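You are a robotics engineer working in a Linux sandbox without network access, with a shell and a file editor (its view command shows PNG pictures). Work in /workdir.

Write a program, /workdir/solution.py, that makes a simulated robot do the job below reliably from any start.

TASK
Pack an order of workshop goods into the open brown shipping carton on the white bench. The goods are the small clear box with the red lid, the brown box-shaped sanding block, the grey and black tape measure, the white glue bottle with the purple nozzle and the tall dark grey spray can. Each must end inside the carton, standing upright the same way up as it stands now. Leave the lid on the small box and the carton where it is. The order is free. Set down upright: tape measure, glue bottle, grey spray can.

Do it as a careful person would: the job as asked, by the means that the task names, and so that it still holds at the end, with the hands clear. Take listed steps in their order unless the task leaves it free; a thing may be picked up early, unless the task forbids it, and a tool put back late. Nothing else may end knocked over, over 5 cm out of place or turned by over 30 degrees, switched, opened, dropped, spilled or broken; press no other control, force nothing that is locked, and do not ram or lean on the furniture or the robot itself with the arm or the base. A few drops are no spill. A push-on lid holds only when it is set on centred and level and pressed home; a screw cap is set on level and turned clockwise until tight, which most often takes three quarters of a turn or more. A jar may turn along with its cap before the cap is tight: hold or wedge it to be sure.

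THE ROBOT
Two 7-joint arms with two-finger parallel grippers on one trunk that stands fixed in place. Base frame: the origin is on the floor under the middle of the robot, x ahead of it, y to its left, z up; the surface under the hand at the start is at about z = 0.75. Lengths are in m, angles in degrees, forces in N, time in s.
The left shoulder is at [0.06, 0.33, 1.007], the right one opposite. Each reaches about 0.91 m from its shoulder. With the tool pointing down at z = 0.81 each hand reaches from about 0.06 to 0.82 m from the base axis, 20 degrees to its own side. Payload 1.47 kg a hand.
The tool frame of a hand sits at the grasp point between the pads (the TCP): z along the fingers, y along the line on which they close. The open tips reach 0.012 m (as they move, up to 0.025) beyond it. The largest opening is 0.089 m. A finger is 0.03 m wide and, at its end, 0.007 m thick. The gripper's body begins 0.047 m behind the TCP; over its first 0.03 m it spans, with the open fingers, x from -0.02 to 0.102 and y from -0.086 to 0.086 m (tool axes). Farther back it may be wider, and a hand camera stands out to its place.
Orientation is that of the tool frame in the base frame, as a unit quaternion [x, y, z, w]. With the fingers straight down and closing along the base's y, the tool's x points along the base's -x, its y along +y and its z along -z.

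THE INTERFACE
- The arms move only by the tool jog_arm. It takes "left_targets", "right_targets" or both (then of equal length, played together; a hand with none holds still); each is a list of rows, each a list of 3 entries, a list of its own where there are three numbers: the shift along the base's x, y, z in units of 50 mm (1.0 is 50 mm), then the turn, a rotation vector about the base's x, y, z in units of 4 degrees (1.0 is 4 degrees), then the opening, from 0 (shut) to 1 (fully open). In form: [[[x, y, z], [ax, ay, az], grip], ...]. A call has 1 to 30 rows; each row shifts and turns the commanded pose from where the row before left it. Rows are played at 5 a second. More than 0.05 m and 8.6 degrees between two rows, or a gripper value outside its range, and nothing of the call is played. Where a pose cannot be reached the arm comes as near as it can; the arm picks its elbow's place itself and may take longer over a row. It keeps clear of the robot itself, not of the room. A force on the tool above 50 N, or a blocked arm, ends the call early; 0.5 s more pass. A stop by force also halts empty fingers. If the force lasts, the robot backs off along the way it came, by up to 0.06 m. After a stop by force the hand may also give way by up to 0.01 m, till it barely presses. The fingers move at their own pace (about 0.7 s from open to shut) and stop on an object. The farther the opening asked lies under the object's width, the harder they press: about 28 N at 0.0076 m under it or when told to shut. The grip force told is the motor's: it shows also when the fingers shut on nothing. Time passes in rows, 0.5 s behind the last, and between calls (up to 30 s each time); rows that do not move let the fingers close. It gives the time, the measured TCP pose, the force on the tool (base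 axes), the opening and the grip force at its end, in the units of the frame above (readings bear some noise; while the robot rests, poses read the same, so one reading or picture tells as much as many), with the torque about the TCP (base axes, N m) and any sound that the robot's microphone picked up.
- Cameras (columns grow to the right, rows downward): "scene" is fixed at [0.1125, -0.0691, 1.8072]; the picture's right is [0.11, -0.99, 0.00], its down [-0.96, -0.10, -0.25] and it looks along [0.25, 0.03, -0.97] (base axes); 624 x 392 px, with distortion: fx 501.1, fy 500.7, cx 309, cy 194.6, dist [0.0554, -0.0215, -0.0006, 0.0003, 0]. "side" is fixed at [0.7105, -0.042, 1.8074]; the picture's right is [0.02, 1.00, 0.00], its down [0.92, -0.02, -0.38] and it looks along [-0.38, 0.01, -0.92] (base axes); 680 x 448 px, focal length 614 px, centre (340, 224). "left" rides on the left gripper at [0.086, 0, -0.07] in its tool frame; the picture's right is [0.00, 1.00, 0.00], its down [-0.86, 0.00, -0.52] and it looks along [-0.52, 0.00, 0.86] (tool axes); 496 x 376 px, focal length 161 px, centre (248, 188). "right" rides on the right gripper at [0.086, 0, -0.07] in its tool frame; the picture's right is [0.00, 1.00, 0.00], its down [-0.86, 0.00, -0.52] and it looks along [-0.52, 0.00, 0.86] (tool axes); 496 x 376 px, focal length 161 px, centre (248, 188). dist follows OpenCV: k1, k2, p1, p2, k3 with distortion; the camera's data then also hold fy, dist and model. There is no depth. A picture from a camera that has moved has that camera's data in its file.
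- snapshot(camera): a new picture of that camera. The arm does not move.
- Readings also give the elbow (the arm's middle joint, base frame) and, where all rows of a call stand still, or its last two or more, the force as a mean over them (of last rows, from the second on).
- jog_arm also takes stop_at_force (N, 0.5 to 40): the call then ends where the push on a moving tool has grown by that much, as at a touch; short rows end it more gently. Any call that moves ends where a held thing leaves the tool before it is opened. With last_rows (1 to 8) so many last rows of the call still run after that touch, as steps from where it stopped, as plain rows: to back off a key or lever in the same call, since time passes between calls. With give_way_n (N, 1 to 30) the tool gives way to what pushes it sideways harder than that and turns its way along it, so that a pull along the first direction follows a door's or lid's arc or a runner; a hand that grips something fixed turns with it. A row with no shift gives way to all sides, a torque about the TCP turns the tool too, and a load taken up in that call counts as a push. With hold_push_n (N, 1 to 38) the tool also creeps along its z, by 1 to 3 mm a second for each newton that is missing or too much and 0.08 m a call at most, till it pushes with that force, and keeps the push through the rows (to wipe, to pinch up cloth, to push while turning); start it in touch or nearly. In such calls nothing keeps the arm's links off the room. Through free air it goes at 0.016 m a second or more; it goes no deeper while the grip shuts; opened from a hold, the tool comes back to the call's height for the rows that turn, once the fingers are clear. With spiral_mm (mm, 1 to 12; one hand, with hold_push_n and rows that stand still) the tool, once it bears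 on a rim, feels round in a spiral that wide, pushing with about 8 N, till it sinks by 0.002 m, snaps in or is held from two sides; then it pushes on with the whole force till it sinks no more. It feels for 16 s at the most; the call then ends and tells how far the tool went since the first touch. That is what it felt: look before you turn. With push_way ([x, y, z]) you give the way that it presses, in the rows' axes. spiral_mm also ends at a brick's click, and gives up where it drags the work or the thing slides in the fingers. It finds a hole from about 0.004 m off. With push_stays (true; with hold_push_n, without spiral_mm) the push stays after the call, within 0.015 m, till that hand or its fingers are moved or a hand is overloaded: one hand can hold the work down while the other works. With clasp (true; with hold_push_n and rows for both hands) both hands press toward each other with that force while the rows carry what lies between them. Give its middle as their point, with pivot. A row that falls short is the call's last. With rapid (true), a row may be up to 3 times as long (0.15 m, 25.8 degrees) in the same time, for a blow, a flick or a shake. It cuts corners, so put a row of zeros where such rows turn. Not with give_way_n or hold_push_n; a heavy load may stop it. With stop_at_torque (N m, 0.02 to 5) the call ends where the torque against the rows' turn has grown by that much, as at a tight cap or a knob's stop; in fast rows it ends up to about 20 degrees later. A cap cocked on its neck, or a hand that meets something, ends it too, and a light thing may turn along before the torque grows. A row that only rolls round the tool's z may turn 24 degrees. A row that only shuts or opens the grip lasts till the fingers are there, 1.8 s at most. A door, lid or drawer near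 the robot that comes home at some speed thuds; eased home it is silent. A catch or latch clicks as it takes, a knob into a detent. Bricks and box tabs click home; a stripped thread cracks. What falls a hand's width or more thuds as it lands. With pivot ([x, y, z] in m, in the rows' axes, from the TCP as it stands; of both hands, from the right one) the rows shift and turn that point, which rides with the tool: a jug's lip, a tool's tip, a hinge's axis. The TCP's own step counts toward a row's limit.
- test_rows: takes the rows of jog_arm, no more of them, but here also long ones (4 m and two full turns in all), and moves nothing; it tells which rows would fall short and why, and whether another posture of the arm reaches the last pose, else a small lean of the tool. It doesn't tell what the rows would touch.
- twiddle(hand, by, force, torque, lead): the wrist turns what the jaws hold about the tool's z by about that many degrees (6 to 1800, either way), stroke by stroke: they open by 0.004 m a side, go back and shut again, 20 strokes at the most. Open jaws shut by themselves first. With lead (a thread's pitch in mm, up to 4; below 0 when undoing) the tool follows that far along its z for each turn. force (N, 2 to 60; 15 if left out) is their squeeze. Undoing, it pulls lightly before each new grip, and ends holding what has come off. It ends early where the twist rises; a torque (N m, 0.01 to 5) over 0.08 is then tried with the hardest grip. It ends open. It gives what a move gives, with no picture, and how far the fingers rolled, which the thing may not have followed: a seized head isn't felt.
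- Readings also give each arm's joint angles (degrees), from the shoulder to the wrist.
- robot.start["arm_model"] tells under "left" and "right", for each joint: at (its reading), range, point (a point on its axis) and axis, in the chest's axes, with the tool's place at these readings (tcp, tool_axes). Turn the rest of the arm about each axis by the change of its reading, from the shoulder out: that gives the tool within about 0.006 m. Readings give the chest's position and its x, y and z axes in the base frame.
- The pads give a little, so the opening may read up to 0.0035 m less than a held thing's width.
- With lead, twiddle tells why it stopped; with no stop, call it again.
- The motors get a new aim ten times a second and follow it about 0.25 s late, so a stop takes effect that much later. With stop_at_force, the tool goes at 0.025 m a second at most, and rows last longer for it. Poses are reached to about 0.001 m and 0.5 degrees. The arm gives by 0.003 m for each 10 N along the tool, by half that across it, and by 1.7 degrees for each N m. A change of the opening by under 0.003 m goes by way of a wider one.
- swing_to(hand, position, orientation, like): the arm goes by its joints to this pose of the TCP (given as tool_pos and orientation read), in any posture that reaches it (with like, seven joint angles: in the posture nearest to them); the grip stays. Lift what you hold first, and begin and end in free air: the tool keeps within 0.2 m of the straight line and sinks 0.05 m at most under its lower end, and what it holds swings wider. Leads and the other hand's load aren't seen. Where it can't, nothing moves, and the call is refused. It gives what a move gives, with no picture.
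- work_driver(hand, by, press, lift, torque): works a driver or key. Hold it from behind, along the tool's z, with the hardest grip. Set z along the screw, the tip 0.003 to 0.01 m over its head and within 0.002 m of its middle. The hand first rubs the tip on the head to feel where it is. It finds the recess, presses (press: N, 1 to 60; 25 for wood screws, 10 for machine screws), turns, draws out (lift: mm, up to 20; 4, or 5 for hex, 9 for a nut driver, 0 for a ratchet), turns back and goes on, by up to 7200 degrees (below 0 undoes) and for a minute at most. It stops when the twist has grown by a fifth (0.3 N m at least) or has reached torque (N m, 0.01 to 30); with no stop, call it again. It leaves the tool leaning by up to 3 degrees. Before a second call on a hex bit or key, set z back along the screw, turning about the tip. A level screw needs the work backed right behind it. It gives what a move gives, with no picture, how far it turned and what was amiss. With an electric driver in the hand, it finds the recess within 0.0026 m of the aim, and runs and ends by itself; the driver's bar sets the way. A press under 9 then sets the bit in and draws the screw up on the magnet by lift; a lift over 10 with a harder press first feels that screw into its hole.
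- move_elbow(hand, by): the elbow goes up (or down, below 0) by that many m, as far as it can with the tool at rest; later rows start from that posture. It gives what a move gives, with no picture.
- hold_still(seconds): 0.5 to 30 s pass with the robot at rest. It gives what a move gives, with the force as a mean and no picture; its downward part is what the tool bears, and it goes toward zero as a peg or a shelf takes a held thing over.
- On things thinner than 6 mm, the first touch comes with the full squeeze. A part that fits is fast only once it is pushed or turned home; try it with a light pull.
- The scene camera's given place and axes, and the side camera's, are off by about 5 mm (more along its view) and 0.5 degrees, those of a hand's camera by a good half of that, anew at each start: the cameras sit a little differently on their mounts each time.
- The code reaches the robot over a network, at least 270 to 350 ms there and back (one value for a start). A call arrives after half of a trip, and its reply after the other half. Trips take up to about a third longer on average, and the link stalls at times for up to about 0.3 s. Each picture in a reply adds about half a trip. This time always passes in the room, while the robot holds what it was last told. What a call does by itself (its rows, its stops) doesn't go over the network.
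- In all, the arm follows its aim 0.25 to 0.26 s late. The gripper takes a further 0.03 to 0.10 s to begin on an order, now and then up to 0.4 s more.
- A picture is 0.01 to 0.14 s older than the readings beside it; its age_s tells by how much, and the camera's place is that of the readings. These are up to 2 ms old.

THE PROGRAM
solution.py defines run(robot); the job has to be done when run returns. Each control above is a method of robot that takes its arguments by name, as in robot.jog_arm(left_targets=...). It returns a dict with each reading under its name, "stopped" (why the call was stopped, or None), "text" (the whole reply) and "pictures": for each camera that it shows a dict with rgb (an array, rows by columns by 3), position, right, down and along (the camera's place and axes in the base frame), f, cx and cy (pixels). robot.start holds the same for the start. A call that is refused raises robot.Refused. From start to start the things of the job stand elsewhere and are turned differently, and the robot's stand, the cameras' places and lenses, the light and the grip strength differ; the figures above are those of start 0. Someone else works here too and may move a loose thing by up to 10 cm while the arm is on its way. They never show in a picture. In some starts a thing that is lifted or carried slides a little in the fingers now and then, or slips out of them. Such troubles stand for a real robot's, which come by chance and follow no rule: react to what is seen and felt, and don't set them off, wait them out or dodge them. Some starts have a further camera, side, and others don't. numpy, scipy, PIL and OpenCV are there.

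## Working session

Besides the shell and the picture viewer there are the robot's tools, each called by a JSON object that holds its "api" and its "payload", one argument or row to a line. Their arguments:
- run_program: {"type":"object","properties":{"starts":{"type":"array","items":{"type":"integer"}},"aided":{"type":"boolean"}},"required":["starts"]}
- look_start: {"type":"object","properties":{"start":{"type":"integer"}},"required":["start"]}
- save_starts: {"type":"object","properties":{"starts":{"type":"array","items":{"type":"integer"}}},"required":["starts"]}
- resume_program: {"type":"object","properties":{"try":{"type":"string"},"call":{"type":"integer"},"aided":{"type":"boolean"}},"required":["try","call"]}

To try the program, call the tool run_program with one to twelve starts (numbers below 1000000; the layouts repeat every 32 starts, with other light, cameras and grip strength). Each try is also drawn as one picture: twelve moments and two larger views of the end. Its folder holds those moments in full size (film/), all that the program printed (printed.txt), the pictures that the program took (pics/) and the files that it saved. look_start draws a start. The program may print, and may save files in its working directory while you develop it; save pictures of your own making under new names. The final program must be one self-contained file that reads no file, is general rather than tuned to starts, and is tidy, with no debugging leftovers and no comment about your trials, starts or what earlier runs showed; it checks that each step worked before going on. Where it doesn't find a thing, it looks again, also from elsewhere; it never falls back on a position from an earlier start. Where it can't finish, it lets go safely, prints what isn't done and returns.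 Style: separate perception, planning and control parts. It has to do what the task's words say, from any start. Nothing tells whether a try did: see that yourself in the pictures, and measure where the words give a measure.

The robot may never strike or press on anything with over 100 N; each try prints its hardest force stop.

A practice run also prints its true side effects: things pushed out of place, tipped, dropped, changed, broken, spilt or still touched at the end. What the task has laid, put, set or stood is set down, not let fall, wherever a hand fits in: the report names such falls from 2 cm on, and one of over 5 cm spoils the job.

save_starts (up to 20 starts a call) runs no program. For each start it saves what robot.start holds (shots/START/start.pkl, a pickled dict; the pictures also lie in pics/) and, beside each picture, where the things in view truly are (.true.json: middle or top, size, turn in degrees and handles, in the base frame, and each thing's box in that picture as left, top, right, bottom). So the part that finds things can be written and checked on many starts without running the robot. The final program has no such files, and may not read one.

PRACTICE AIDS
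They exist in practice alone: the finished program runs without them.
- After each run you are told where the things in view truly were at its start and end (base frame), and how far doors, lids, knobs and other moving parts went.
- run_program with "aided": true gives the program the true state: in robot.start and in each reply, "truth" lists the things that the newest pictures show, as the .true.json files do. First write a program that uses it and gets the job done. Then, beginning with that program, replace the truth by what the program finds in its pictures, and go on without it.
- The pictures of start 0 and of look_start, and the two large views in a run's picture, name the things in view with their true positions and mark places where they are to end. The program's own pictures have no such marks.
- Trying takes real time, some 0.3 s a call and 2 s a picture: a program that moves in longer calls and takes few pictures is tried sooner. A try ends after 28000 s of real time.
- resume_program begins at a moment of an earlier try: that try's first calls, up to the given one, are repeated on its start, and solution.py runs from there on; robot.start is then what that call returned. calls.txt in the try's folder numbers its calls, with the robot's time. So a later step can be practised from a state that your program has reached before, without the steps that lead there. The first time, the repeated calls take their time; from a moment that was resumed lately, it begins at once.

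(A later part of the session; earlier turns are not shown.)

```bash
cd /workdir && cat src/50_job.py
```

```text
# ======================================================================================
# The job
# ======================================================================================

SIDE = {"left": 1, "right": -1}
SWING_Z = BENCH_Z + 0.39
PARK = {hand: np.array([0.3, 0.6 * side, SWING_Z, 0.0, 0.0]) for hand, side in SIDE.items()}
# Places (x, y on the hand's own side) above which each hand looks, in the first and in further surveys.
SURVEYS = ([(0.42, 0.3), (0.6, 0.05)], [(0.36, 0.08), (0.62, 0.3), (0.45, 0.5)], [(0.34, 0.3), (0.48, 0.15), (0.7, 0.1)])
MAX_STEPS = 12  # for each of the goods


class Setback(Exception):
    """A step did not work out. lost names a thing that may have gone anywhere; mishap is a pose to avoid."""

    def __init__(self, message, lost=None, mishap=None):
        super().__init__(message)
        self.lost, self.mishap = lost, mishap


class Job:
    def __init__(self, robot):
        self.body, self.scene = Body(robot), Scene()
        self.planner = Planner({hand: ArmModel(robot.start, hand) for hand in HANDS})
        self.cameras = {}
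        self.working = None  # the hand that is not parked
        self.steps = {name: 0 for name in GOODS}

    # ---- moving about and looking ----

    def rise(self, hand, held=None):
        pose = self.body.pose(hand)
        if shortfall(pose, held) > 0.01:
            self.body.follow(hand, self.planner.columns(hand, pose[None], held)[0, 1:], CAREFUL)

    def swing_over(self, hand, goal):
        """Takes the empty hand high above the goal, with the arm in the posture that the planner assumes."""
        here = self.body.pose(hand)
        if here[2] < SWING_Z - 0.02:
            self.body.follow(hand, [self.planner.raised(hand, here, SWING_Z)])
        poses = (self.planner.raised(hand, goal, SWING_Z + more) for more in (0, 0.06, 0.12))
        return any(self.body.swing(hand, pose, self.planner.arms[hand].solve(pose)[0]) for pose in poses)

    def travel(self, hand, goal, held=None):
        """Goes to a pose at travel height, after the other hand has made room; tells whether it got there."""
        if self.working not in (None, hand):
            self.park(self.working)
        self.working = hand
        self.rise(hand, held)
        if held is None and self.swing_over(hand, goal):
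            self.body.follow(hand, [goal])
        else:
            self.body.follow(hand, self.planner.route(hand, self.body.pose(hand), goal, held)[0], CAREFUL)
            if self.planner.arms[hand].elbow_error(self.body.joints(hand), self.body.pose(hand)) > 0.08:
                self.body.raise_elbow(hand)
        return self.body.is_at(hand, goal, 0.02)

    def park(self, hand):
        self.travel(hand, PARK[hand])
        self.working = None

    def view(self, hand, picture, held=None):
        view = View(picture, self.cameras[hand], self.body.width(hand), held, self.scene.things.get("carton"))
        self.scene.remember(view)
        return view

    def look(self, hand, held=None):
        return self.view(hand, self.body.picture(hand), held)

    def look_over(self, hand, places):
        """Views from above these places; the first ones that a hand takes also calibrate its camera."""
        self.body.opening[hand] = MAX_OPENING
        pictures = []
        for place in places:
            self.travel(hand, self.planner.lookout(hand, place))
            pictures.append(self.body.picture(hand))
        if hand not in self.cameras:
            self.cameras[hand] = HandCamera(pictures)
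        return [self.view(hand, picture) for picture in pictures]

    def look_into_carton(self):
        carton = self.scene.carton
        places = carton.to_world([[0.075, 0.03, 0], [-0.075, -0.03, 0]])[:, :2]
        views = self.look_over(self.planner.packer(carton), places)
        self.scene.find_carton(views)
        return views

    def survey(self):
        """Looks over the bench, from ever other places, until the carton and all goods are known."""
        views = []
        for places in SURVEYS:
            if all(name in self.scene.things for name in GOODS):
                return
            for hand in HANDS:
                views += self.look_over(hand, [(x, SIDE[hand] * y) for x, y in places])
            if "carton" not in self.scene.things:
                self.scene.find_carton(views)
            if "carton" in self.scene.things:
                latest = views[-2 * len(places):] + self.look_into_carton()
                for name in GOODS:
                    if name not in self.scene.things:
                        self.scene.find(name, latest)
                self.scene.find_vessels(latest)

    def search_after(self, hand, name):
        """Finds a thing that has got away, and checks on the others that it may have struck."""
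        last = self.scene.things.pop(name).middle[:2]
        places = np.clip([last + [0.04, 0.1], last + [0.04, -0.1]], (0.36, -0.5), (0.7, 0.5))
        self.scene.review(self.look_over(hand, places) + self.look_into_carton())
        self.survey()

    # ---- picking up ----

    def hover(self, hand, thing, column):
        """Goes to the top of a column and makes sure that the thing is still about where it was; returns the view."""
        if not self.travel(hand, column[-1]):
            raise Setback(f"the hand did not get above the {thing.kind.label}", mishap=column[0])
        view = self.look(hand)
        self.scene.watch(thing.name, view)
        self.locate(thing, view, 0.03)
        return view

    def locate(self, thing, view, tolerance):
        sighting = self.scene.nearby(thing.name, [view], RESTS[thing.name])
        shift = shift_between(sighting.thing, thing)
        if not (sighting.plausible if shift < 0.012 else sighting.convincing):
            self.scene.rule_out(thing)
            raise Setback(f"the {thing.kind.label} is not where it was seen", lost=thing.name)
        self.scene.things[thing.name] = sighting.thing
        if shift > tolerance:
            raise Setback(f"the {thing.kind.label} is at another place now")

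    def aim(self, pick):
        """The pick, corrected to the thing's newest place."""
        things, name = self.scene.things, pick.thing.name
        corrected = self.planner.pick(pick.hand, things[name], pick.grip, others(things, name))
        if corrected is None or corrected.room < min(pick.room - 0.004, ENOUGH):
            raise Setback(f"this grip on the {pick.thing.kind.label} lacks room")
        return corrected

    def reach_down(self, pick, poses):
        if self.body.feel(pick.hand, poses) or not self.body.is_at(pick.hand, poses[-1]):
            raise Setback(f"the hand was stopped on its way to the {pick.thing.kind.label}", mishap=pick.empty[0])

    def close_on(self, pick):
        """Goes down to the thing, looking on the way and once more at the end, and grips it."""
        body, scene, hand, name, label = self.body, self.scene, pick.hand, pick.thing.name, pick.thing.kind.label
        body.opening[hand] = pick.grip.opening
        high = self.hover(hand, pick.thing, pick.empty)
        pick = self.aim(pick)
        try:
            self.reach_down(pick, pick.empty[:1:-1])
            low = self.look(hand)
            self.locate(pick.thing, low, 0.015)
            if shift_between(scene.things[name], pick.thing) < 0.006:
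                scene.things[name] = scene.refit(name, [high, low]).thing
            pick = self.aim(pick)
            self.reach_down(pick, pick.empty[2::-1])
            if scene.has_moved(name, self.look(hand)):
                raise Setback(f"the {label} is no longer between the fingers", mishap=pick.empty[0])
            body.set_opening(hand, 0)
            if abs(body.width(hand) - pick.grip.width) > 0.006:
                body.set_opening(hand, pick.grip.opening)
                raise Setback(f"the fingers did not close squarely on the {label}", mishap=pick.empty[0])
        except Setback:
            self.back_up(hand, pick.empty)
            raise
        return pick

    def back_up(self, hand, column):
        """Goes up the rest of a column from where the hand is."""
        pose = self.body.pose(hand)
        above = column[column[:, 2] > pose[2] + 0.03]
        if len(above):
            self.body.follow(hand, np.vstack([pose + [0, 0, 0.02, 0, 0], above]), CAREFUL)

    def check_hold(self, hand, held, column=None):
        """Notices if the thing has slipped out, and then takes the empty hand up."""
        if not self.body.holds(hand):
            self.scene.things[held.name] = carried(held, self.body.pose(hand))
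            if column is not None:
                self.back_up(hand, column)
            raise Setback(f"the {held.kind.label} slipped out of the fingers", lost=held.name)

    # ---- setting down ----

    def touch_down(self, hand, column):
        """Goes down a column until hand or load touches; tells whether that is at about the column's foot."""
        body, loaded = self.body, self.body.holds(hand)
        stopped = body.feel(hand, np.vstack([column[:1:-1], column[0] + [0, 0, 0.022, 0, 0]]))
        if not stopped and body.holds(hand) == loaded:
            stopped = body.feel(hand, [column[0] - [0, 0, 0.012, 0, 0]], CREEP)
        error = body.pose(hand) - column[0]
        return stopped and error[2] < 0.027 and np.hypot(*error[:2]) < 0.015

    def lower(self, put, held):
        """Lowers the held thing; tells whether it stands on its place."""
        stands = self.touch_down(put.hand, put.loaded)
        self.check_hold(put.hand, held, put.loaded)
        return stands

    def check_place(self, put, held, waiting):
        """Looks at the place from above, and chooses another if things have moved there."""
        scene, name = self.scene, put.thing.name
        view = self.look(put.hand, held)
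        scene.track_carton(view)
        scene.watch(name, view)
        balls = self.planner.swept(put.hand, put.loaded[None], held, release_opening(put.grip))[0]
        if room_for(balls, others(scene.things, name))[0] > LEAST:
            return put
        return self.other_place(put, waiting)

    def other_place(self, put, waiting):
        scene, name = self.scene, put.thing.name
        if lies_in(scene.carton, put.thing.origin):
            return self.planner.carton_place(scene.things, name, [put.grip], waiting)[0]
        return self.planner.bench_place(scene.things, put, scene.open_places())

    def set_down(self, pick, put, waiting):
        """Stands the held thing on its place or, failing that, back where it was; returns the way taken."""
        hand, held = pick.hand, in_hand(pick.thing.name, pick.grip)
        for _ in range(4):
            if put is None:
                break
            arrived = self.travel(hand, put.loaded[-1], held)
            self.check_hold(hand, held)
            if arrived:
                checked = self.check_place(put, held, waiting)
                if checked is not put:
                    put = checked
                    continue
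                if self.lower(put, held):
                    return put
                self.back_up(hand, put.loaded)
                self.check_hold(hand, held)
            self.planner.mishaps.append(put.loaded[0])
            put = self.other_place(put, waiting)
        self.travel(hand, pick.loaded[-1], held)
        self.check_hold(hand, held)
        self.lower(pick, held)
        self.planner.mishaps.append(pick.loaded[0])
        return pick

    def transfer(self, pick, put, waiting):
        body, scene, hand, name = self.body, self.scene, pick.hand, pick.thing.name
        pick, held = self.close_on(pick), in_hand(name, pick.grip)
        scene.ruled_out[name].clear()
        body.follow(hand, pick.loaded[1:], CAREFUL)
        self.check_hold(hand, held, pick.loaded)
        put = self.set_down(pick, put, waiting)
        body.set_opening(hand, release_opening(pick.grip))
        self.back_up(hand, put.empty)
        scene.things[name] = put.thing
        sighting = scene.refit(name, [self.look(hand)])
        if not sighting.plausible or shift_between(sighting.thing, put.thing) > 0.025:
            raise Setback(f"the {put.thing.kind.label} is not seen standing where it was put", lost=name)
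        scene.note(sighting.thing)

    def slide(self, slide):
        """Sets the fingertips on a thing and draws it along with them."""
        body, scene, hand, thing = self.body, self.scene, slide.hand, slide.thing
        body.opening[hand] = SLIDING_OPENING
        self.hover(hand, thing, slide.first)
        if shift_between(scene.things[thing.name], thing) > 0.01:
            return
        if not self.touch_down(hand, slide.first):
            self.back_up(hand, slide.first)
            raise Setback(f"the fingertips missed the {thing.kind.label}", mishap=slide.first[0])
        body.draw(hand, body.pose(hand) + slide.last[0] - slide.first[0])
        self.back_up(hand, slide.last)
        self.locate(thing, self.look(hand), np.inf)
        if shift_between(scene.things[thing.name], thing) < 0.01:
            raise Setback(f"the {thing.kind.label} did not follow the fingertips", mishap=slide.first[0])

    # ---- the whole ----

    def waiting(self):
        return [name for name in GOODS
                if name in self.scene.things and not self.scene.packed(name) and self.steps[name] < MAX_STEPS]

    def take(self, step, waiting):
        """Takes a planned step, and after a setback finds out how things stand."""
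        first = step if isinstance(step, Slide) else step[0]
        self.steps[first.thing.name] += 1
        try:
            if isinstance(step, Slide):
                self.slide(step)
            else:
                self.transfer(*step, [name for name in waiting if name != first.thing.name])
        except Setback as setback:
            print(f"Looking again: {setback}.")
            if setback.mishap is not None:
                self.planner.mishaps.append(setback.mishap)
            if setback.lost:
                self.search_after(first.hand, setback.lost)

    def pack(self):
        """Takes step after step until even a fresh look at everything leaves none to take."""
        fresh_look = False
        while True:
            waiting = self.waiting()
            step = self.planner.next_step(self.scene.things, waiting, self.scene.open_places())
            if step:
                self.take(step, waiting)
            elif fresh_look:
                return
            else:
                self.inspect(waiting)
            fresh_look = not step

    def inspect(self, waiting):
        """Checks all that is in the carton, and finds anew what is not."""
        for places in self.scene.ruled_out.values():
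            places.clear()
        self.scene.review(self.look_into_carton())
        for name in waiting:
            self.scene.things.pop(name, None)
        self.survey()

    def run(self):
        for hand in HANDS:
            self.park(hand)
        self.survey()
        if "carton" in self.scene.things:
            self.pack()
        self.park(self.working)
        undone = [KINDS[name].label for name in GOODS if not self.scene.packed(name)]
        print(f"Not standing in the carton: {', '.join(undone)}." if undone else "All goods stand in the carton.")


def run(robot):
    Job(robot).run()
```

```bash
cd /workdir && cat src/30_plan.py src/40_control.py
```

```text
# ======================================================================================
# Planning
# ======================================================================================

TRAVEL_Z = BENCH_Z + 0.255  # what travels keeps above this, over the carton and the can
STRETCH_SPARE = 0.014       # the arm never straightens by more than its span less this
AMPLE, ENOUGH, LEAST = 0.025, 0.008, 0.003  # clearances: more is no better; wanted; less is not tried
COLUMN_STEPS = np.array([0.0, 0.1, 0.3, 0.5, 0.7, 0.86, 1.0])
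SIDE_STEPS = np.array([0.0, 0.7, 1.0, 1.0, 1.0, 1.0, 1.0])
SLIDING_OPENING = 0.02
PLAIN = 0.002  # a grip that costs more than this is worth changing on the bench


@dataclass(frozen=True, eq=False)
class Move:
    """The hand's ways, with and without a thing, from its place of rest (first pose) up to travel height."""
    hand: str
    thing: Thing
    grip: Grip
    loaded: np.ndarray
    empty: np.ndarray
    room: float
    merit: float


@dataclass(frozen=True, eq=False)
class Slide:
    """The hand's ways up from the first and from the last pose of a stroke with the fingertips on a thing."""
    hand: str
    thing: Thing
    first: np.ndarray
    last: np.ndarray


def grip_pose(thing, grip):
    """The tool pose for a grip, or None if the hand would not come from above with level fingers."""
    axes = thing.axes @ tool_axes([0, 0, 0, grip.heading + grip.askew, grip.lean])
    return tool_pose(thing.to_world(grip.point), axes) if abs(axes[2, 1]) < 0.1 and axes[2, 2] < -0.6 else None


def in_hand(name, grip):
    """The held thing in the tool frame."""
    axes = tool_axes([0, 0, 0, grip.heading, grip.lean]).T
    return Thing(name, axes @ np.subtract(grip.push, grip.point), axes)


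def carried(held, pose):
    axes = tool_axes(pose)
    return Thing(held.name, axes @ held.origin + pose[:3], axes @ held.axes)


def release_opening(grip):
    return min(grip.width + 0.015, MAX_OPENING)


def place_balls(poses, balls):
    centres = balls[:, :3] @ np.swapaxes(tool_axes(poses), -1, -2) + poses[..., None, :3]
    return np.concatenate([centres, np.broadcast_to(balls[:, 3:], centres.shape[:-1] + (1,))], -1)


def lowest(balls):
    return (balls[..., 2] - balls[..., 3]).min(-1)


def shortfall(poses, held):
    """How far the hand, with what it holds, is under travel height."""
    balls = hand_balls(0.05) if held is None else np.vstack([hand_balls(0.05), held.balls()])
    return TRAVEL_Z - lowest(place_balls(poses, balls))


def room_for(balls, obstacles):
    """The least distance of each set of balls (last two axes) from the obstacles."""
    room = np.full(balls.shape[:-2], 1.0)
    for obstacle in obstacles:
        room = np.minimum(room, (obstacle.distance(balls[..., :3]) - balls[..., 3]).min(-1))
    return room


def away_from(obstacles, point):
    """The level direction in which the nearest obstacle is left behind."""
    ways = ring(1, 1, 1, 0, 5)
    balls = np.c_[point + 0.03 * ways, np.zeros(len(ways))]
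    return ways[room_for(balls[:, None], obstacles).argmax()]


def varied_grips(picks, count=6):
    """The grips of the best picks, of which no two hold the thing alike."""
    varied = {}
    for pick in picks:
        if pick.merit > picks[0].merit - 0.012:
            point = (rot_z(-pick.grip.heading) @ pick.grip.point).round(3) + 0.0
            varied.setdefault((pick.grip.lean, *point), pick.grip)
    return list(varied.values())[:count]


def gaps_between(earlier, later):
    """For two lists of (move, swept balls): the room that each earlier thing leaves each later move."""
    swept = np.array([balls for _, balls in later])
    low = lowest(np.swapaxes(swept, 0, 1)) < BENCH_Z + earlier[0][0].thing.kind.height + AMPLE
    return np.array([room_for(swept[:, low], [move.thing]) for move, _ in earlier], np.float32)


def best_combination(options, beam=250):
    """One option of each list, by a beam search that looks ahead; returns their numbers and their rooms."""
    rooms = [np.float32([[move.room for move, _ in found]]) for found in options]
    costs = [np.float32([move.room - move.merit for move, _ in found]) for found in options]
    plans = np.zeros((1, 0), int)
    for k, found in enumerate(options):
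        gaps = {i: gaps_between(found, options[i]) for i in range(k + 1, len(options))}
        merits = [(rooms[i] - costs[i])[np.arange(len(plans)), plans[:, i]][:, None] for i in range(k)]
        merits += [rooms[k] - costs[k]]
        merits += [(np.minimum(rooms[i][:, None], gaps[i]) - costs[i]).max(-1) for i in gaps]
        merits = np.maximum(np.broadcast_arrays(*merits), -0.01)
        total = merits.sum(0) + 3 * merits.min(0)
        total += np.random.default_rng(0).uniform(0, 0.001, total.shape)  # keeps ties varied
        rows, columns = np.unravel_index(np.argsort(-total, axis=None)[:beam], total.shape)
        plans = np.c_[plans[rows], columns]
        rooms = [np.minimum(room[rows], gaps[i][columns]) if i in gaps else room[rows] for i, room in enumerate(rooms)]
    return plans[0], np.array([room[0, i] for room, i in zip(rooms, plans[0])])


def others(things, *names):
    return [thing for name, thing in things.items() if name not in names]


class Planner:
    def __init__(self, arms):
        self.arms = arms
        self.mishaps = []  # tool poses that could not be reached or gave no hold

    def packer(self, carton):
        return min(HANDS, key=lambda hand: np.linalg.norm(self.arms[hand].shoulder - carton.origin))

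    def doubt(self, poses):
        """How much clearance it is worth to keep away from earlier mishaps."""
        total = np.zeros(poses.shape[:-1])
        for mishap in self.mishaps:
            total += 0.02 * ((np.linalg.norm(poses[..., :3] - mishap[:3], axis=-1) < 0.035)
                             & (np.abs(wrap(poses[..., 3:] - mishap[3:])).max(-1) < 0.6))
        return total

    def within_reach(self, hand, poses):
        """The poses, drawn in toward the shoulder as far as the arm needs at their height."""
        arm, poses = self.arms[hand], poses.copy()
        for _ in range(3):
            wrist = arm.solve(poses)[1] - arm.shoulder
            allowed = np.sqrt(np.maximum((arm.span - STRETCH_SPARE) ** 2 - wrist[..., 2] ** 2, 0))
            excess = np.maximum(np.hypot(wrist[..., 0], wrist[..., 1]) - allowed, 0)
            poses[..., :2] -= excess[..., None] * unit(wrist[..., :2])
        return poses

    def raised(self, hand, pose, height):
        return self.within_reach(hand, np.r_[pose[:2], max(pose[2], height), pose[3:]][None])[0]

    def arm_balls(self, hand, poses, opening):
        """Balls over hand, wrist and forearm, and whether the arm takes these poses with ease."""
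        arm, fingers = self.arms[hand], tool_axes(poses)[..., 2]
        joints, wrist, forearm = arm.solve(poses)
        across = unit(np.cross(forearm, fingers))
        links = [(wrist, 0.043), (wrist + 0.045 * across, 0.04), (wrist - 0.045 * across, 0.04),
                 (0.5 * (wrist + poses[..., :3] - 0.19 * fingers), 0.04)]
        links += [(wrist - back * forearm, 0.048) for back in (0.05, 0.1, 0.15, 0.2)]
        links = np.stack([np.concatenate([c, np.full(c.shape[:-1] + (1,), r)], -1) for c, r in links], -2)
        balls = np.concatenate([place_balls(poses, hand_balls(opening)), links], -2)
        spare = np.radians(8)
        easy = ((joints > arm.limits[:, 0] + spare) & (joints < arm.limits[:, 1] - spare)).all(-1)
        easy &= (joints[..., 3] < np.radians(168)) & (joints[..., 5] > np.radians(15))
        easy &= np.abs(joints[..., 4]) < np.radians(100)
        easy &= np.linalg.norm(wrist - arm.shoulder, axis=-1) < arm.span - STRETCH_SPARE + 0.003
        easy &= (balls[..., :-4, 0] - balls[..., :-4, 3]).min(-1) > arm.shoulder[0] + 0.075
        return balls, easy & (lowest(balls) > BENCH_Z + 0.003)

    def columns(self, hand, poses, held, aside=(0.0, 0.0, 0.0)):
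        """Ways up from these poses to travel height, which may step aside at first."""
        columns = np.repeat(poses[:, None], len(COLUMN_STEPS), 1)
        columns[..., 2] += shortfall(poses, held)[:, None] * COLUMN_STEPS
        columns[..., :3] += SIDE_STEPS[:, None] * np.asarray(aside)[..., None, :]
        columns[:, 2:] = self.within_reach(hand, columns[:, 2:])
        return columns

    def swept(self, hand, columns, held, opening):
        """For each column: the balls that arm and load sweep, and whether the arm can follow it."""
        balls, easy = self.arm_balls(hand, columns, opening)
        if held is not None:
            balls = np.concatenate([balls, place_balls(columns, held.balls())], -2)
        return balls.reshape(len(columns), -1, 4).astype(np.float32), easy.all(-1)

    def pick(self, hand, thing, grip, obstacles):
        """The way to pick a thing up with this grip, drawing it out from under an overhang if need be."""
        pose, held = grip_pose(thing, grip), in_hand(thing.name, grip)
        if pose is None:
            return None
        empty = self.columns(hand, pose[None], held)
        balls, easy = self.swept(hand, empty, None, grip.opening)
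        room = min(room_for(balls, obstacles)[0], AMPLE)
        if not easy[0] or room < LEAST:
            return None
        pulls = np.array([0, 0.025, 0.05])
        loaded = self.columns(hand, np.tile(pose, (3, 1)), held, pulls[:, None] * away_from(obstacles, thing.middle))
        balls, easy = self.swept(hand, loaded[:, 1:], held, grip.width)
        rooms = np.where(easy, np.minimum(room_for(balls, obstacles), room), 0)
        best = np.argmax(rooms - 0.1 * pulls)
        if rooms[best] < LEAST:
            return None
        slant = np.linalg.norm(loaded[best, -1, :2] - pose[:2])
        merit = rooms[best] - grip.cost - 0.03 * slant - 0.001 * np.cos(pose[3]) - self.doubt(pose)
        return Move(hand, thing, grip, loaded[best], empty[0], rooms[best], merit)

    def picks(self, hand, thing, obstacles, need=LEAST):
        """The ways to pick a thing up, the best first."""
        moves = [self.pick(hand, thing, grip, obstacles)
                 for grip in (thing.kind.grips if thing.upright else thing.kind.righting)]
        return sorted((move for move in moves if move and move.room >= need), key=lambda move: -move.merit)

    def places(self, hand, name, grip, spots, obstacles):
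        """The ways to stand a held thing on spots (x, y, z, yaw), with the balls that each sweeps."""
        held, opening = in_hand(name, grip), release_opening(grip)
        offset = rot_z(spots[:, 3]) @ np.subtract(grip.point, grip.push)
        poses = np.c_[spots[:, :3] + offset, spots[:, 3] + grip.heading, np.full(len(spots), grip.lean)]
        balls, easy = self.swept(hand, poses[:, None], held, opening)
        keep = easy & (room_for(balls, obstacles) > LEAST)
        if not keep.any():
            return []
        backward = -0.02 * (abs(grip.lean) > 0.9) * tool_axes(poses[keep])[..., 2] * [1, 1, 0]
        columns = self.columns(hand, poses[keep], held, backward)
        balls, easy = self.swept(hand, columns, held, opening)
        rooms = np.minimum(room_for(balls, obstacles), AMPLE)
        slants = np.linalg.norm(columns[:, -1, :2] - columns[:, 0, :2], axis=1)
        merits = rooms - grip.cost - 0.03 * slants - self.doubt(poses[keep])
        return [(Move(hand, standing(name, *spot), grip, column, column, room, merit), swept)
                for spot, column, room, merit, swept, ok in zip(spots[keep], columns, rooms, merits, balls, easy)
                if ok and room > LEAST]

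    def carton_places(self, hand, name, grips, carton, obstacles, count=400):
        """A varied choice of ways to stand a thing in the carton."""
        walls, slim = carton.kind.solids[0], name in ("glue", "can")
        shares = grid((-1, -1, 0), (1, 1, 0), 0.1 if name == "box" else 0.125)
        turns = np.radians(range(0, 360, 30 if slim else 15))
        margin = KINDS[name].solids[0].half_y + 0.011
        feet = carton.to_world(shares * [walls.half_x - margin, walls.half_y - margin, 0] + CARTON_FLOOR * UP)
        found = []
        for grip in grips:
            spots = np.c_[np.repeat(feet, len(turns), 0), np.tile(carton.yaw + turns - grip.heading, len(feet))]
            found += self.places(hand, name, grip, spots, [carton] + obstacles)
        found.sort(key=lambda f: -f[0].merit)
        for cell in (0.006, 0.012, 0.018, 0.024, 0.032, 0.045):
            varied = {}
            for move, swept in found:
                turn = 0 if slim else round(2 * wrap(move.thing.yaw - carton.yaw, np.pi))
                varied.setdefault((*np.round(move.thing.origin[:2] / cell), turn), (move, swept))
            if len(varied) <= count:
                break
        return list(varied.values())

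    def route(self, hand, start, goal, held=None):
        """Poses from start to goal at travel height, turning the way the wrist allows; and if they are easy."""
        best = None
        for extra in (0, -2 * np.pi, 2 * np.pi):
            poses = np.linspace(start, np.r_[goal[:3], start[3] + wrap(goal[3] - start[3]) + extra, goal[4]], 25)
            poses[1:-1, 2] += np.maximum(shortfall(poses[1:-1], held), 0)
            poses[1:-1] = self.within_reach(hand, poses[1:-1])
            joints = np.unwrap(self.arms[hand].solve(poses)[0], axis=0)
            roll = np.abs(joints[:, 6]).max()
            if best is None or roll < best[0] - 0.1:
                smooth = np.abs(np.diff(joints, axis=0)).max() < 0.4 and roll < np.radians(176)
                best = roll, poses[1:], smooth and np.abs(joints[:, 4]).max() < np.radians(115)
        return best[1:]

    def lookout(self, hand, place, lean=0.35):
        """A pose with the hand's camera high above a place (x, y)."""
        outward = unit(np.subtract(place, self.arms[hand].shoulder[:2]))
        back = HandCamera.PLACE[0] * np.cos(lean) + HandCamera.PLACE[2] * np.sin(lean)
        pose = np.r_[place - back * outward, BENCH_Z, np.arctan2(outward[1], outward[0]), lean]
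        return self.raised(hand, pose, BENCH_Z + 0.39)

    def carton_place(self, things, name, grips, waiting):
        """Where to stand a thing in the carton, and the least room that this leaves it and the waiting things."""
        carton = things["carton"]
        hand = self.packer(carton)
        inside = {other: things[other] for other in things.keys() - {"carton"} if lies_in(carton, things[other].middle)}
        options = [self.carton_places(hand, name, grips, carton, others(inside, name))]
        if not options[0]:
            return None, -1.0
        for later in waiting:
            picks = self.picks(hand, things[later], [carton], ENOUGH) if things[later].upright else []
            if not picks or picks[0].grip.cost > PLAIN:  # it can be stood elsewhere and gripped anew
                picks = []
            plain = [grip for grip in KINDS[later].grips if grip.cost < PLAIN and grip.heading == 0]
            options.append(self.carton_places(hand, later, varied_grips(picks) or plain, carton,
                                              others(inside, name, *waiting)))
        plan, rooms = best_combination([found for found in options if found])
        return options[0][plan[0]][0], rooms.min() if all(options) else 0.0

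    def bench_place(self, things, pick, places):
        """Where to stand a picked thing on the bench so that the packing hand takes it with ease."""
        name, obstacles = pick.thing.name, others(things, pick.thing.name)
        places = places[places[:, 3] > 0.06, :3]
        free = np.minimum(room_for(np.c_[places + 0.02 * UP, 0 * places[:, 0]][:, None], obstacles), 0.14)
        liking = 0.15 * free - 0.02 * np.linalg.norm(places[:, :2] - [0.36, 0], axis=1)
        turns = np.radians(range(0, 360, 20))
        for place in places[np.argsort(-liking)[:60:4]]:
            spots = np.c_[np.tile(place, (len(turns), 1)), turns]
            moves = [move for move, _ in self.places(pick.hand, name, pick.grip, spots, obstacles)]
            moves.sort(key=lambda m: 0.002 * abs(wrap(m.loaded[0, 3] - pick.loaded[0, 3])) - m.merit)
            for move in moves[:6]:
                easy = self.route(pick.hand, pick.loaded[-1], move.loaded[-1], in_hand(name, pick.grip))[1]
                if move.room > 0.015 and easy and self.picks(self.packer(things["carton"]), move.thing, obstacles, 0.02):
                    return move
        return None

    def relay(self, things, name, places, need):
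        """A pick by either hand and a place on the bench for it."""
        picks = [pick for hand in HANDS for pick in self.picks(hand, things[name], others(things, name), need)]
        for pick in sorted(picks, key=lambda move: -move.merit)[:8]:
            put = self.bench_place(things, pick, places)
            if put:
                return pick, put
        return None

    def stroke(self, thing, shift, obstacles):
        """The best way for either hand to set its fingertips on a thing and move them by the shift."""
        balls, solid = thing.balls(), thing.kind.solids[0]
        top = np.r_[thing.to_world(UP * solid.top / 2)[:2], (balls[:, 2] + balls[:, 3]).max()]
        ahead, heading, lean = grid((0, 0, -0.6), (0.012, 6.2, 0.6), (0.012, np.pi / 8, 0.3)).T
        poses = np.c_[top + ahead[:, None] * unit(shift), heading, lean]
        tips = np.c_[-0.013 * np.sign(lean.round(2)), 0 * lean, 0 * lean + finger_reach(SLIDING_OPENING)]
        poses[:, :3] -= (tool_axes(poses) @ tips[..., None])[..., 0]
        best, best_merit = None, -1.0
        for hand in HANDS:
            ways = [self.columns(hand, poses + np.r_[share * shift, 0, 0], None) for share in (0, 0.5, 1)]
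            balls, easy = self.swept(hand, np.concatenate(ways, 1), None, SLIDING_OPENING)
            rooms = np.minimum(room_for(balls, obstacles), AMPLE)
            merits = np.where(easy & (rooms > 0.005), rooms - 0.2 * ahead - 0.004 * np.abs(lean) - self.doubt(poses), -1)
            if merits.max() > best_merit:
                best, best_merit = Slide(hand, thing, ways[0][merits.argmax()], ways[2][merits.argmax()]), merits.max()
        return best

    def slide(self, things, name, places):
        """The way to slide a low thing toward an open place until it can be gripped."""
        thing, obstacles, carton = things[name], others(things, name), things["carton"]
        if thing.upright and name not in ("box", "block"):
            return None
        if lies_in(carton, thing.middle):
            places = carton.to_world(grid((-0.1, -0.06, 0), (0.1, 0.06, 0), 0.02))
        shifts = sorted((places[:, :3] - thing.middle) * [1, 1, 0], key=np.linalg.norm)
        wanted = min(room_for(thing.balls(), obstacles), ENOUGH) - 0.002
        for shift in (shift for shift in shifts if 0.025 < np.linalg.norm(shift) < 0.13):
            path = [replace(thing, origin=thing.origin + share * shift) for share in (0.25, 0.5, 0.75, 1)]
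            if (min(room_for(step.balls(), obstacles) for step in path) > wanted
                    and any(self.picks(hand, path[-1], obstacles, 0.016) for hand in HANDS)):
                slide = self.stroke(thing, shift, obstacles)
                if slide:
                    return slide
        return None

    def next_step(self, things, waiting, places):
        """The next pick and place, into the carton or upright onto a better place on the bench; or a slide."""
        hand = self.packer(things["carton"])
        for need, need_in_carton in ((ENOUGH, 0.006), (LEAST, LEAST), (LEAST, -1.0)):
            stuck = []
            for name in waiting:
                thing, rest = things[name], [other for other in waiting if other != name]
                picks = self.picks(hand, thing, others(things, name), need) if thing.upright else []
                if picks:
                    put, room = self.carton_place(things, name, varied_grips(picks), rest)
                    if room > need_in_carton:
                        return next(pick for pick in picks if pick.grip is put.grip), put
                frees = any(self.picks(h, things[other], others(things, other, name), need)
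                            for other in stuck for h in HANDS)
                awkward = not picks or picks[0].grip.cost > PLAIN
                step = self.relay(things, name, places, need) if awkward or frees else None
                if not picks and not step:
                    stuck.append(name)
                    if need < ENOUGH or not any(self.picks(h, thing, others(things, *rest, name), need) for h in HANDS):
                        step = self.slide(things, name, places)
                if step:
                    return step
        return None


# ======================================================================================
# Control
# ======================================================================================

FAST, CAREFUL, FEELING, CREEP = 0.044, 0.028, 0.009, 0.0016  # the length of a row
MAX_TURN = np.radians(7.5)
TOUCH_FORCE, SLIDING_FORCE = 3.0, 5.0


class Body:
    """Moves the two hands along tool poses and keeps the newest readings."""

    def __init__(self, robot):
        self.robot, self.reading = robot, robot.start
        self.opening = {hand: MAX_OPENING for hand in HANDS}

    def frame(self, hand):
        axes = Rotation.from_quat(self.reading[f"{hand}_orientation"]).as_matrix()
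        return np.array(self.reading[f"{hand}_tool_pos"]), axes

    def pose(self, hand):
        return tool_pose(*self.frame(hand))

    def joints(self, hand):
        return np.radians(self.reading[f"{hand}_joint angles"])

    def width(self, hand):
        return self.reading[f"{hand}_width"]

    def holds(self, hand):
        return self.opening[hand] == 0 and self.width(hand) > 0.006

    def is_at(self, hand, pose, tolerance=0.008):
        error = self.pose(hand) - pose
        return np.linalg.norm(error[:3]) < tolerance and np.abs(wrap(error[3:])).max() < 8 * tolerance

    def picture(self, hand):
        return self.robot.snapshot(camera=hand)["pictures"][hand]

    def play(self, hand, steps, **options):
        """Plays steps (shift, turn) and returns why the robot stopped early, or None."""
        grip = float(np.clip(self.opening[hand] / MAX_OPENING, 0, 1))
        rows = [[(shift / 0.05).tolist(), (np.degrees(turn) / 4).tolist(), grip] for shift, turn in steps]
        for first in range(0, len(rows), 30):
            self.reading = self.robot.jog_arm(**{f"{hand}_targets": rows[first:first + 30]}, **options)
            if self.reading["stopped"]:
                break
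        return self.reading["stopped"]

    def follow(self, hand, poses, pace=FAST, **options):
        """Moves through the poses, with a gentle start and end."""
        path = np.vstack([self.pose(hand), poses])
        path[:, 3] = np.unwrap(path[:, 3])
        change = np.diff(path, axis=0)
        turn_pace = MAX_TURN * max(pace / FAST, 0.5)
        effort = np.maximum(np.linalg.norm(change[:, :3], axis=1) / pace, np.hypot(*change[:, 3:].T) / turn_pace)
        effort = np.r_[0, np.cumsum(effort + 1e-6)]
        shares = np.r_[0.3, 0.7, np.ones(max(int(np.ceil(effort[-1])) - 2, 0)), 0.7, 0.3]
        marks = np.cumsum(shares) / shares.sum() * effort[-1]
        samples = np.stack([np.interp(marks, effort, column) for column in path.T], -1)
        position, axes = self.frame(hand)
        shifts = np.diff(np.vstack([position, samples[:, :3]]), axis=0)
        frames = Rotation.from_matrix(np.concatenate([axes[None], tool_axes(samples)]))
        return self.play(hand, zip(shifts, (frames[1:] * frames[:-1].inv()).as_rotvec()), **options)

    def feel(self, hand, poses, pace=FEELING):
        """Moves slowly through the poses and tells whether something stopped the hand."""
        return self.follow(hand, poses, pace, stop_at_force=TOUCH_FORCE) is not None

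    def draw(self, hand, pose):
        """Moves slowly to a pose while pressing lightly downward."""
        self.follow(hand, [pose], FEELING / 2, hold_push_n=SLIDING_FORCE, push_way=[0.0, 0.0, -1.0], stop_at_force=15.0)

    def set_opening(self, hand, opening):
        self.opening[hand] = opening
        return self.play(hand, [(np.zeros(3), np.zeros(3))] * 2)

    def swing(self, hand, pose, joints):
        """Takes the arm by its joints to a pose and posture; tells whether it could."""
        try:
            self.reading = self.robot.swing_to(
                hand=hand, position=pose[:3].tolist(), like=np.degrees(joints).tolist(),
                orientation=Rotation.from_matrix(tool_axes(pose)).as_quat().tolist())
        except self.robot.Refused:
            return False
        return not self.reading["stopped"]

    def raise_elbow(self, hand):
        with suppress(self.robot.Refused):
            self.reading = self.robot.move_elbow(hand=hand, by=0.3)
```

```bash
cd /workdir && sed -n 1,290p src/20_perception.py
```

```text
# ======================================================================================
# Perception
# ======================================================================================

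# Colours as logarithms of their ratio to the bench top: brightness, warmth (red less blue) and
# tint (red and blue less green); first the usual values, then their spread.
PALETTE = (
    ("bench", (-0.05, 0.0, -0.006), (0.25, 0.025, 0.013)),
    ("shade", (-0.55, -0.02, 0.003), (0.25, 0.03, 0.014)),
    ("floor", (-0.8, 0.03, 0.01), (0.4, 0.035, 0.02)),
    ("fibre", (-0.6, 0.308, -0.058), (0.2, 0.025, 0.016)),
    ("brown", (-0.9, 0.11, 0.0), (0.5, 0.035, 0.018)),
    ("cork", (-0.6, 0.215, -0.018), (0.4, 0.03, 0.016)),
    ("black", (-1.2, -0.12, 0.052), (0.45, 0.04, 0.02)),
    ("green", (-1.1, -0.135, -0.02), (0.45, 0.04, 0.02)),
    ("white", (-0.15, -0.04, 0.022), (0.3, 0.025, 0.015)),
    ("purple", (-0.8, -0.26, 0.55), (0.35, 0.07, 0.16)),
    ("red", (-0.85, 0.32, 0.45), (0.35, 0.09, 0.1)),
    ("red", (-0.2, 0.15, 0.21), (0.25, 0.06, 0.06)),  # with glare
)
DIM_PALETTE = (  # in the dim, brown light inside the carton
    ("brown", (-1.55, 0.065, 0.03), (0.35, 0.03, 0.018)),
    ("cork", (-1.05, 0.195, 0.004), (0.3, 0.028, 0.016)),
    ("black", (-1.7, -0.15, 0.072), (0.35, 0.035, 0.02)),
    ("green", (-1.45, -0.08, 0.025), (0.35, 0.035, 0.02)),
    ("white", (-0.55, -0.04, 0.062), (0.35, 0.03, 0.02)),
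)
CONVINCING = {"box": 0.33, "block": 0.36, "tape": 0.45, "glue": 0.26, "can": 0.26,
              "jug": 0.32, "dish": 0.34, "carton": 0.24}
WORK_AREA = np.array([[0.17, -0.62], [0.92, 0.62]])
DIRECTIONS = np.array([[np.cos(a), np.sin(a)] for a in (np.arange(20) + 0.37) * np.pi / 10], np.float32)
NEIGHBOURS = np.array([[x, y, a] for x in (0, -1, 1) for y in (0, -1, 1) for a in (0, -1, 1)], float)


def grid(low, high, steps):
    axes = [np.arange(a, b + 1e-9, step) for a, b, step in np.broadcast(low, high, steps)]
    return np.stack(np.meshgrid(*axes), -1).reshape(-1, len(axes))


def put(points, spots):
    """The points (K, 3) set on each spot (x, y, z, yaw): an array (N, K, 3)."""
    return (points @ rot_z(-spots[:, 3]) + spots[:, None, :3]).astype(np.float32)


def sample(image, pixels):
    flat = pixels.reshape(-1, 2).astype(np.float32)
    padded = np.pad(flat, ((0, -len(flat) % 1024), (0, 0))).reshape(-1, 1024, 2)
    values = cv2.remap(image, padded, None, cv2.INTER_LINEAR)
    return values.reshape((-1,) + image.shape[2:])[:len(flat)].reshape(pixels.shape[:-1] + image.shape[2:])


def smoothed(picture):
    return cv2.GaussianBlur(picture["rgb"].astype(np.float32), (0, 0), 0.7)


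def to_pixels(picture, points):
    """Pixels, and pixels to the metre there, for points in the camera's axes; those behind it land far outside."""
    scale = picture["f"] / np.maximum(points[..., 2], 0.004)
    return points[..., :2] * scale[..., None] + np.float32([picture["cx"] - 0.5, picture["cy"] - 0.5]), scale


def hand_outlines(opening, held):
    """The convex pieces of the hand and its load that its own camera sees, in the tool frame."""
    tip, half = finger_reach(opening), opening / 2
    pieces = [[[x, y, z] for x in (-0.1, 0.04) for y in (-0.1, 0.1) for z in (-0.083, -0.076)]]
    for s in (1, -1):
        knuckle = [[x, s * (half + y), tip - 0.045] for x in (-0.017, 0.017) for y in (-0.002, 0.017)]
        pieces += [knuckle + [[x, s * (half + y), tip + 0.001] for x in (-0.016, 0.016) for y in (-0.0015, 0.009)],
                   knuckle + [[x, s * y, tip - 0.085] for x in (-0.02, 0.024) for y in (0.01, 0.06 + 0.38 * opening)]]
    if held is not None:
        pieces += [held.to_world(loft(*[(s.half_x + 0.008, s.half_y + 0.008, s.radius, z)
                                        for z in (s.bottom - 0.02, s.top + 0.005)])) for s in held.kind.solids]
    return [np.array(piece) for piece in pieces]


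class HandCamera:
    """What is learnt about one hand's camera from pictures of the bench taken with open fingers."""
    PLACE = np.array([0.086, 0.0, -0.07])
    AXES = np.array([[0, 1, 0], [-0.8566, 0, -0.516], [-0.516, 0, 0.8566]]).T

    def __init__(self, pictures):
        self.bench_colour = self.measure_bench(pictures)
        self.offset = self.measure_offset(pictures)

    @staticmethod
    def measure_bench(pictures):
        """The bench top's colour: it is the larger and brighter part of the work area."""
        points, colours = grid((0.3, -0.4, BENCH_Z), (0.8, 0.4, BENCH_Z), 0.015), []
        for picture in pictures:
            axes = np.array([picture["right"], picture["down"], picture["along"]]).T
            pixels = to_pixels(picture, (points - picture["position"]) @ axes)[0]
            above_fingers = (pixels > 0).all(1) & (pixels < [2 * picture["cx"] - 1, picture["cy"] + 20]).all(1)
            colours.append(sample(smoothed(picture), pixels[above_fingers]))
        colours = np.vstack(colours)
        colours = colours[colours[:, 2] >= np.percentile(colours[:, 2], 55)]
        unclipped = colours[colours.max(1) <= max(244, np.percentile(colours.max(1), 15))]
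        return np.float32(np.median(unclipped / unclipped[:, 2:], axis=0) * np.median(colours[:, 2]))

    @classmethod
    def measure_offset(cls, pictures):
        """How far the camera sits off its stated place, in its own axes: the pads' edges show it."""
        half, tip = 0.045, 0.0115
        edges = [((-0.015, half, -0.022), (-0.015, half, 0.008), 10), ((-0.011, half, tip), (0.011, half, tip), 10),
                 ((0.014, half + 0.002, tip), (0.014, half + 0.005, tip), 5),
                 ((0.015, half + 0.0068, 0.008), (0.015, half + 0.0068, -0.003), 6)]
        points, outward = [], []
        for s in (1, -1):
            for first, last, count in edges:
                line = (np.linspace(first, last, count) * [1, s, 1] - cls.PLACE) @ cls.AXES
                along = unit(np.diff(to_pixels(pictures[0], line)[0][[0, -1]], axis=0)[0])
                points.append(line)
                outward += [s * along[::-1] * [1, -1]] * count
        points, outward = np.vstack(points), np.array(outward)
        levels = [np.log(smoothed(picture).mean(-1) + 6) for picture in pictures]
        best = np.zeros(3)
        for leeway, step, gap in ((0.009, 0.001, 1.5), (0.001, 0.00025, 1.0)):
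            offsets = best + grid([-leeway] * 3, [leeway] * 3, step)
            pixels = to_pixels(pictures[0], points - offsets[:, None])[0]
            steps = [sample(level, pixels + gap * outward) - sample(level, pixels - gap * outward) for level in levels]
            best = offsets[np.tanh(np.abs(steps) / 0.8).mean((0, 2)).argmax()]
        return best


class View:
    """A hand camera's picture as colour classes, without what the hand and its load hide."""

    def __init__(self, picture, camera, opening, held=None, carton=None):
        self.picture = picture
        self.axes = np.array([picture["right"], picture["down"], picture["along"]], np.float32).T
        self.position = np.float32(picture["position"] + self.axes @ camera.offset)
        rgb = smoothed(picture)
        self.clear = np.pad(np.ones((rgb.shape[0] - 4, rgb.shape[1] - 4), np.float32), 2)
        for corners in hand_outlines(opening, held):
            pixels = to_pixels(picture, (corners - camera.PLACE) @ camera.AXES - camera.offset)[0]
            cv2.fillConvexPoly(self.clear, cv2.convexHull(pixels.round().astype(np.int32)), 0)
        red, green, blue = np.moveaxis(np.log((rgb + 6) / (camera.bench_colour + 6)), -1, 0)
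        bright = (red + green + blue) / 3
        self.shades = np.dstack([bright, (red - blue) / 2 + 0.11 * bright, (red + blue) / 2 - green - 0.02 * bright])
        dim = np.zeros_like(self.clear)
        if carton is not None:
            walls = carton.kind.solids[0]
            rim = self.project(carton.to_world(ring(walls.half_x, walls.half_y, 0, walls.top, 1)))[0]
            cv2.fillConvexPoly(dim, cv2.convexHull(rim.round().astype(np.int32)), 1)
        odds = {name: 0 for name, _, _ in PALETTE}
        for palette, weight in ((PALETTE, 1), (DIM_PALETTE, dim)):
            for name, usual, spread in palette:
                misfit = (((self.shades - np.float32(usual)) / np.float32(spread)) ** 2).sum(-1)
                odds[name] += weight * (1 + misfit / 5) ** -4 / np.prod(spread, dtype=np.float32)
        total = sum(odds.values()) + 0.3
        self.shares = {name: np.float32(value / total) for name, value in odds.items()}
        self.ground = sum(self.shares[name] for name in ("bench", "shade", "brown", "fibre"))
        self.pale = sum(self.shares[name] for name in ("bench", "shade", "white"))

    def project(self, points):
        return to_pixels(self.picture, (points - self.position) @ self.axes)

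    def sees(self, points, pixels, carton):
        """1 where nothing known lies between the camera and the point."""
        seen = sample(self.clear, pixels)
        if carton is None:
            return seen
        walls, own = carton.kind.solids[0], carton.to_own(points)
        ray = carton.to_own(self.position) - own + 1e-9
        inside = walls.side_distance(own) < 0
        half = np.where(inside[..., None], -0.003, 0.02) + [walls.half_x, walls.half_y]
        near, far = (-half - own[..., :2]) / ray[..., :2], (half - own[..., :2]) / ray[..., :2]
        enter, leave = np.minimum(near, far).max(-1), np.maximum(near, far).min(-1)
        rim = np.clip((walls.top - own[..., 2]) / np.maximum(ray[..., 2], 1e-6), 0, 1)
        return seen * np.where(inside, leave > rim, (enter > leave) | (leave < 0) | (enter > rim))

    def edge(self, inner, outer):
        """From 0 to 1: how much the colour changes between the two pixels."""
        step = np.linalg.norm((sample(self.shades, inner) - sample(self.shades, outer)) * [1, 2.5, 2.5], axis=-1)
        return step / (step + 0.25)

    def outline(self, corners, count):
        """Evenly spaced points (N, count, 3) round the silhouette of convex pieces (N, K, 3), their pixels,
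        the outward directions there, and how far each silhouette reaches in the DIRECTIONS."""
        pixels = self.project(corners)[0]
        reach = pixels @ DIRECTIONS.T
        rows, farthest = np.arange(len(corners))[:, None], reach.argmax(1)
        hull, flat = corners[rows, farthest], pixels[rows, farthest]
        sides = np.roll(hull, -1, 1) - hull
        lengths = np.linalg.norm(sides, axis=-1)
        ends = np.cumsum(lengths, 1)
        marks = ends[:, -1:] * (np.arange(count, dtype=np.float32) + 0.5) / count
        side = np.minimum((marks[..., None] > ends[:, None]).sum(-1), len(DIRECTIONS) - 1)
        share = 1 - (ends[rows, side] - marks) / np.maximum(lengths[rows, side], 1e-6)
        points = hull[rows, side] + share[..., None] * sides[rows, side]
        along = unit((np.roll(flat, -1, 1) - flat)[rows, side])
        return points, along[..., ::-1] * np.float32([1, -1]), reach.max(1)


class Rest:
    """One way in which a thing can rest on a level surface."""

    def __init__(self, name, turn=(0, 0)):
        kind = KINDS[name]
        self.name, self.axes = name, Rotation.from_euler("xy", turn, degrees=True).as_matrix()
        self.period = 2 * np.pi if any(turn) else kind.symmetry
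        balls = kind.balls()
        self.origin = -self.axes @ UP * kind.height / 2
        self.origin[2] = -((balls[:, :3] @ self.axes.T)[:, 2] - balls[:, 3]).min()
        self.parts = [(colour, corners @ self.axes.T + self.origin) for colour, corners in kind.parts]

    def thing(self, spot):
        return Thing(self.name, rot_z(spot[3]) @ self.origin + spot[:3], rot_z(spot[3]) @ self.axes)

    def spot(self, thing):
        turn = thing.axes @ self.axes.T
        return np.r_[thing.origin - turn @ self.origin, np.arctan2(turn[1, 0], turn[0, 0])]

    def votes(self, views, spots, carton):
        """A quick measure: how much more of the right colour lies at a few points in the thing than round it."""
        score = 0
        for scale, sign in ((0.65, 1.0), (1.9, -0.6)):
            total, weight = 0, 0
            for colour, corners in self.parts[:2]:
                middle, some = corners.mean(0), corners[np.linspace(0, len(corners) - 1, 7).astype(int)]
                points = put(middle + scale * (some - middle), spots)
                for view in views:
                    pixels = view.project(points)[0]
                    seen = view.sees(points, pixels, carton) if scale < 1 else sample(view.clear, pixels)
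                    total = total + (seen * sample(view.shares[colour], pixels)).sum(1)
                    weight = weight + seen.sum(1)
            score = score + sign * total / (weight + 3)
        return score

    def match(self, views, spots, carton, slack):
        """From 0 to 1, how well the thing's outline on each spot lies on borders of its colours, given
        an error of slack; and in how many views' worth it is seen."""
        total, weight, count = 0, 0, 40
        for view in views:
            outlines = [view.outline(put(corners, spots), count) for _, corners in self.parts]
            for i, ((colour, _), (points, outward, _)) in enumerate(zip(self.parts, outlines)):
                pixels, scale = view.project(points)
                gap = np.maximum(slack * scale, 1.2)[..., None] * outward
                inner, outer = pixels - gap, pixels + gap
                seen = view.sees(points, outer, carton) * sample(view.clear, inner)
                for j, (other, _) in enumerate(self.parts):
                    if j > i or (j < i and other == colour):
                        seen = seen * (outer @ DIRECTIONS.T > outlines[j][2][:, None]).any(-1)
                share = view.shares[colour]
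                within = 0.7 * sample(share, inner) + 0.3 * sample(share, 0.7 * inner + 0.3 * pixels.mean(1)[:, None])
                value = (0.5 * (within - sample(share, outer)) + 0.25 * within * sample(view.ground, outer)
                         + 0.5 * view.edge(inner, outer) * (0.3 + 0.7 * within))
                worth = self.worth[i] / count
                total, weight = total + worth * (seen * value).sum(1), weight + worth * seen.sum(1)
        return total / (weight + 0.15), weight

    @property
    def worth(self):
        sizes = np.array([np.ptp(corners, axis=0).sum() for _, corners in self.parts]) ** 0.7
        return sizes / sizes.sum()


RESTS = {name: [Rest(name)] + [Rest(name, turn) for turn in KINDS[name].falls] for name in GOODS}


def climb(measure, spots, step, turn, rounds):
    """Moves each spot (x, y, z, yaw) to a near peak of measure(spots); returns the spots and the peaks."""
    moves = np.insert(NEIGHBOURS * [step, step, turn], 2, 0, axis=1)[NEIGHBOURS[:, 2] * (turn == 0) == 0]
    for _ in range(rounds):
        trials = spots[:, None] + moves
        values = measure(trials.reshape(-1, 4)).reshape(len(spots), -1)
        best = values.argmax(1)
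        spots = trials[np.arange(len(spots)), best]
        if not best.any():
            break
    return spots, values.max(1)


def distinct(spots, values, count, apart, turn):
    """The best spots, of which no two are alike."""
    kept = []
    for spot in spots[np.argsort(-values)[:40 * count]]:
        if all(np.hypot(*(spot - k)[:2]) > apart or abs(wrap(spot[3] - k[3])) > turn for k in kept):
            kept.append(spot)
            if len(kept) == count:
                break
    return np.array(kept)


@dataclass(frozen=True)
class Sighting:
    thing: Thing
    quality: float
    cover: float
```

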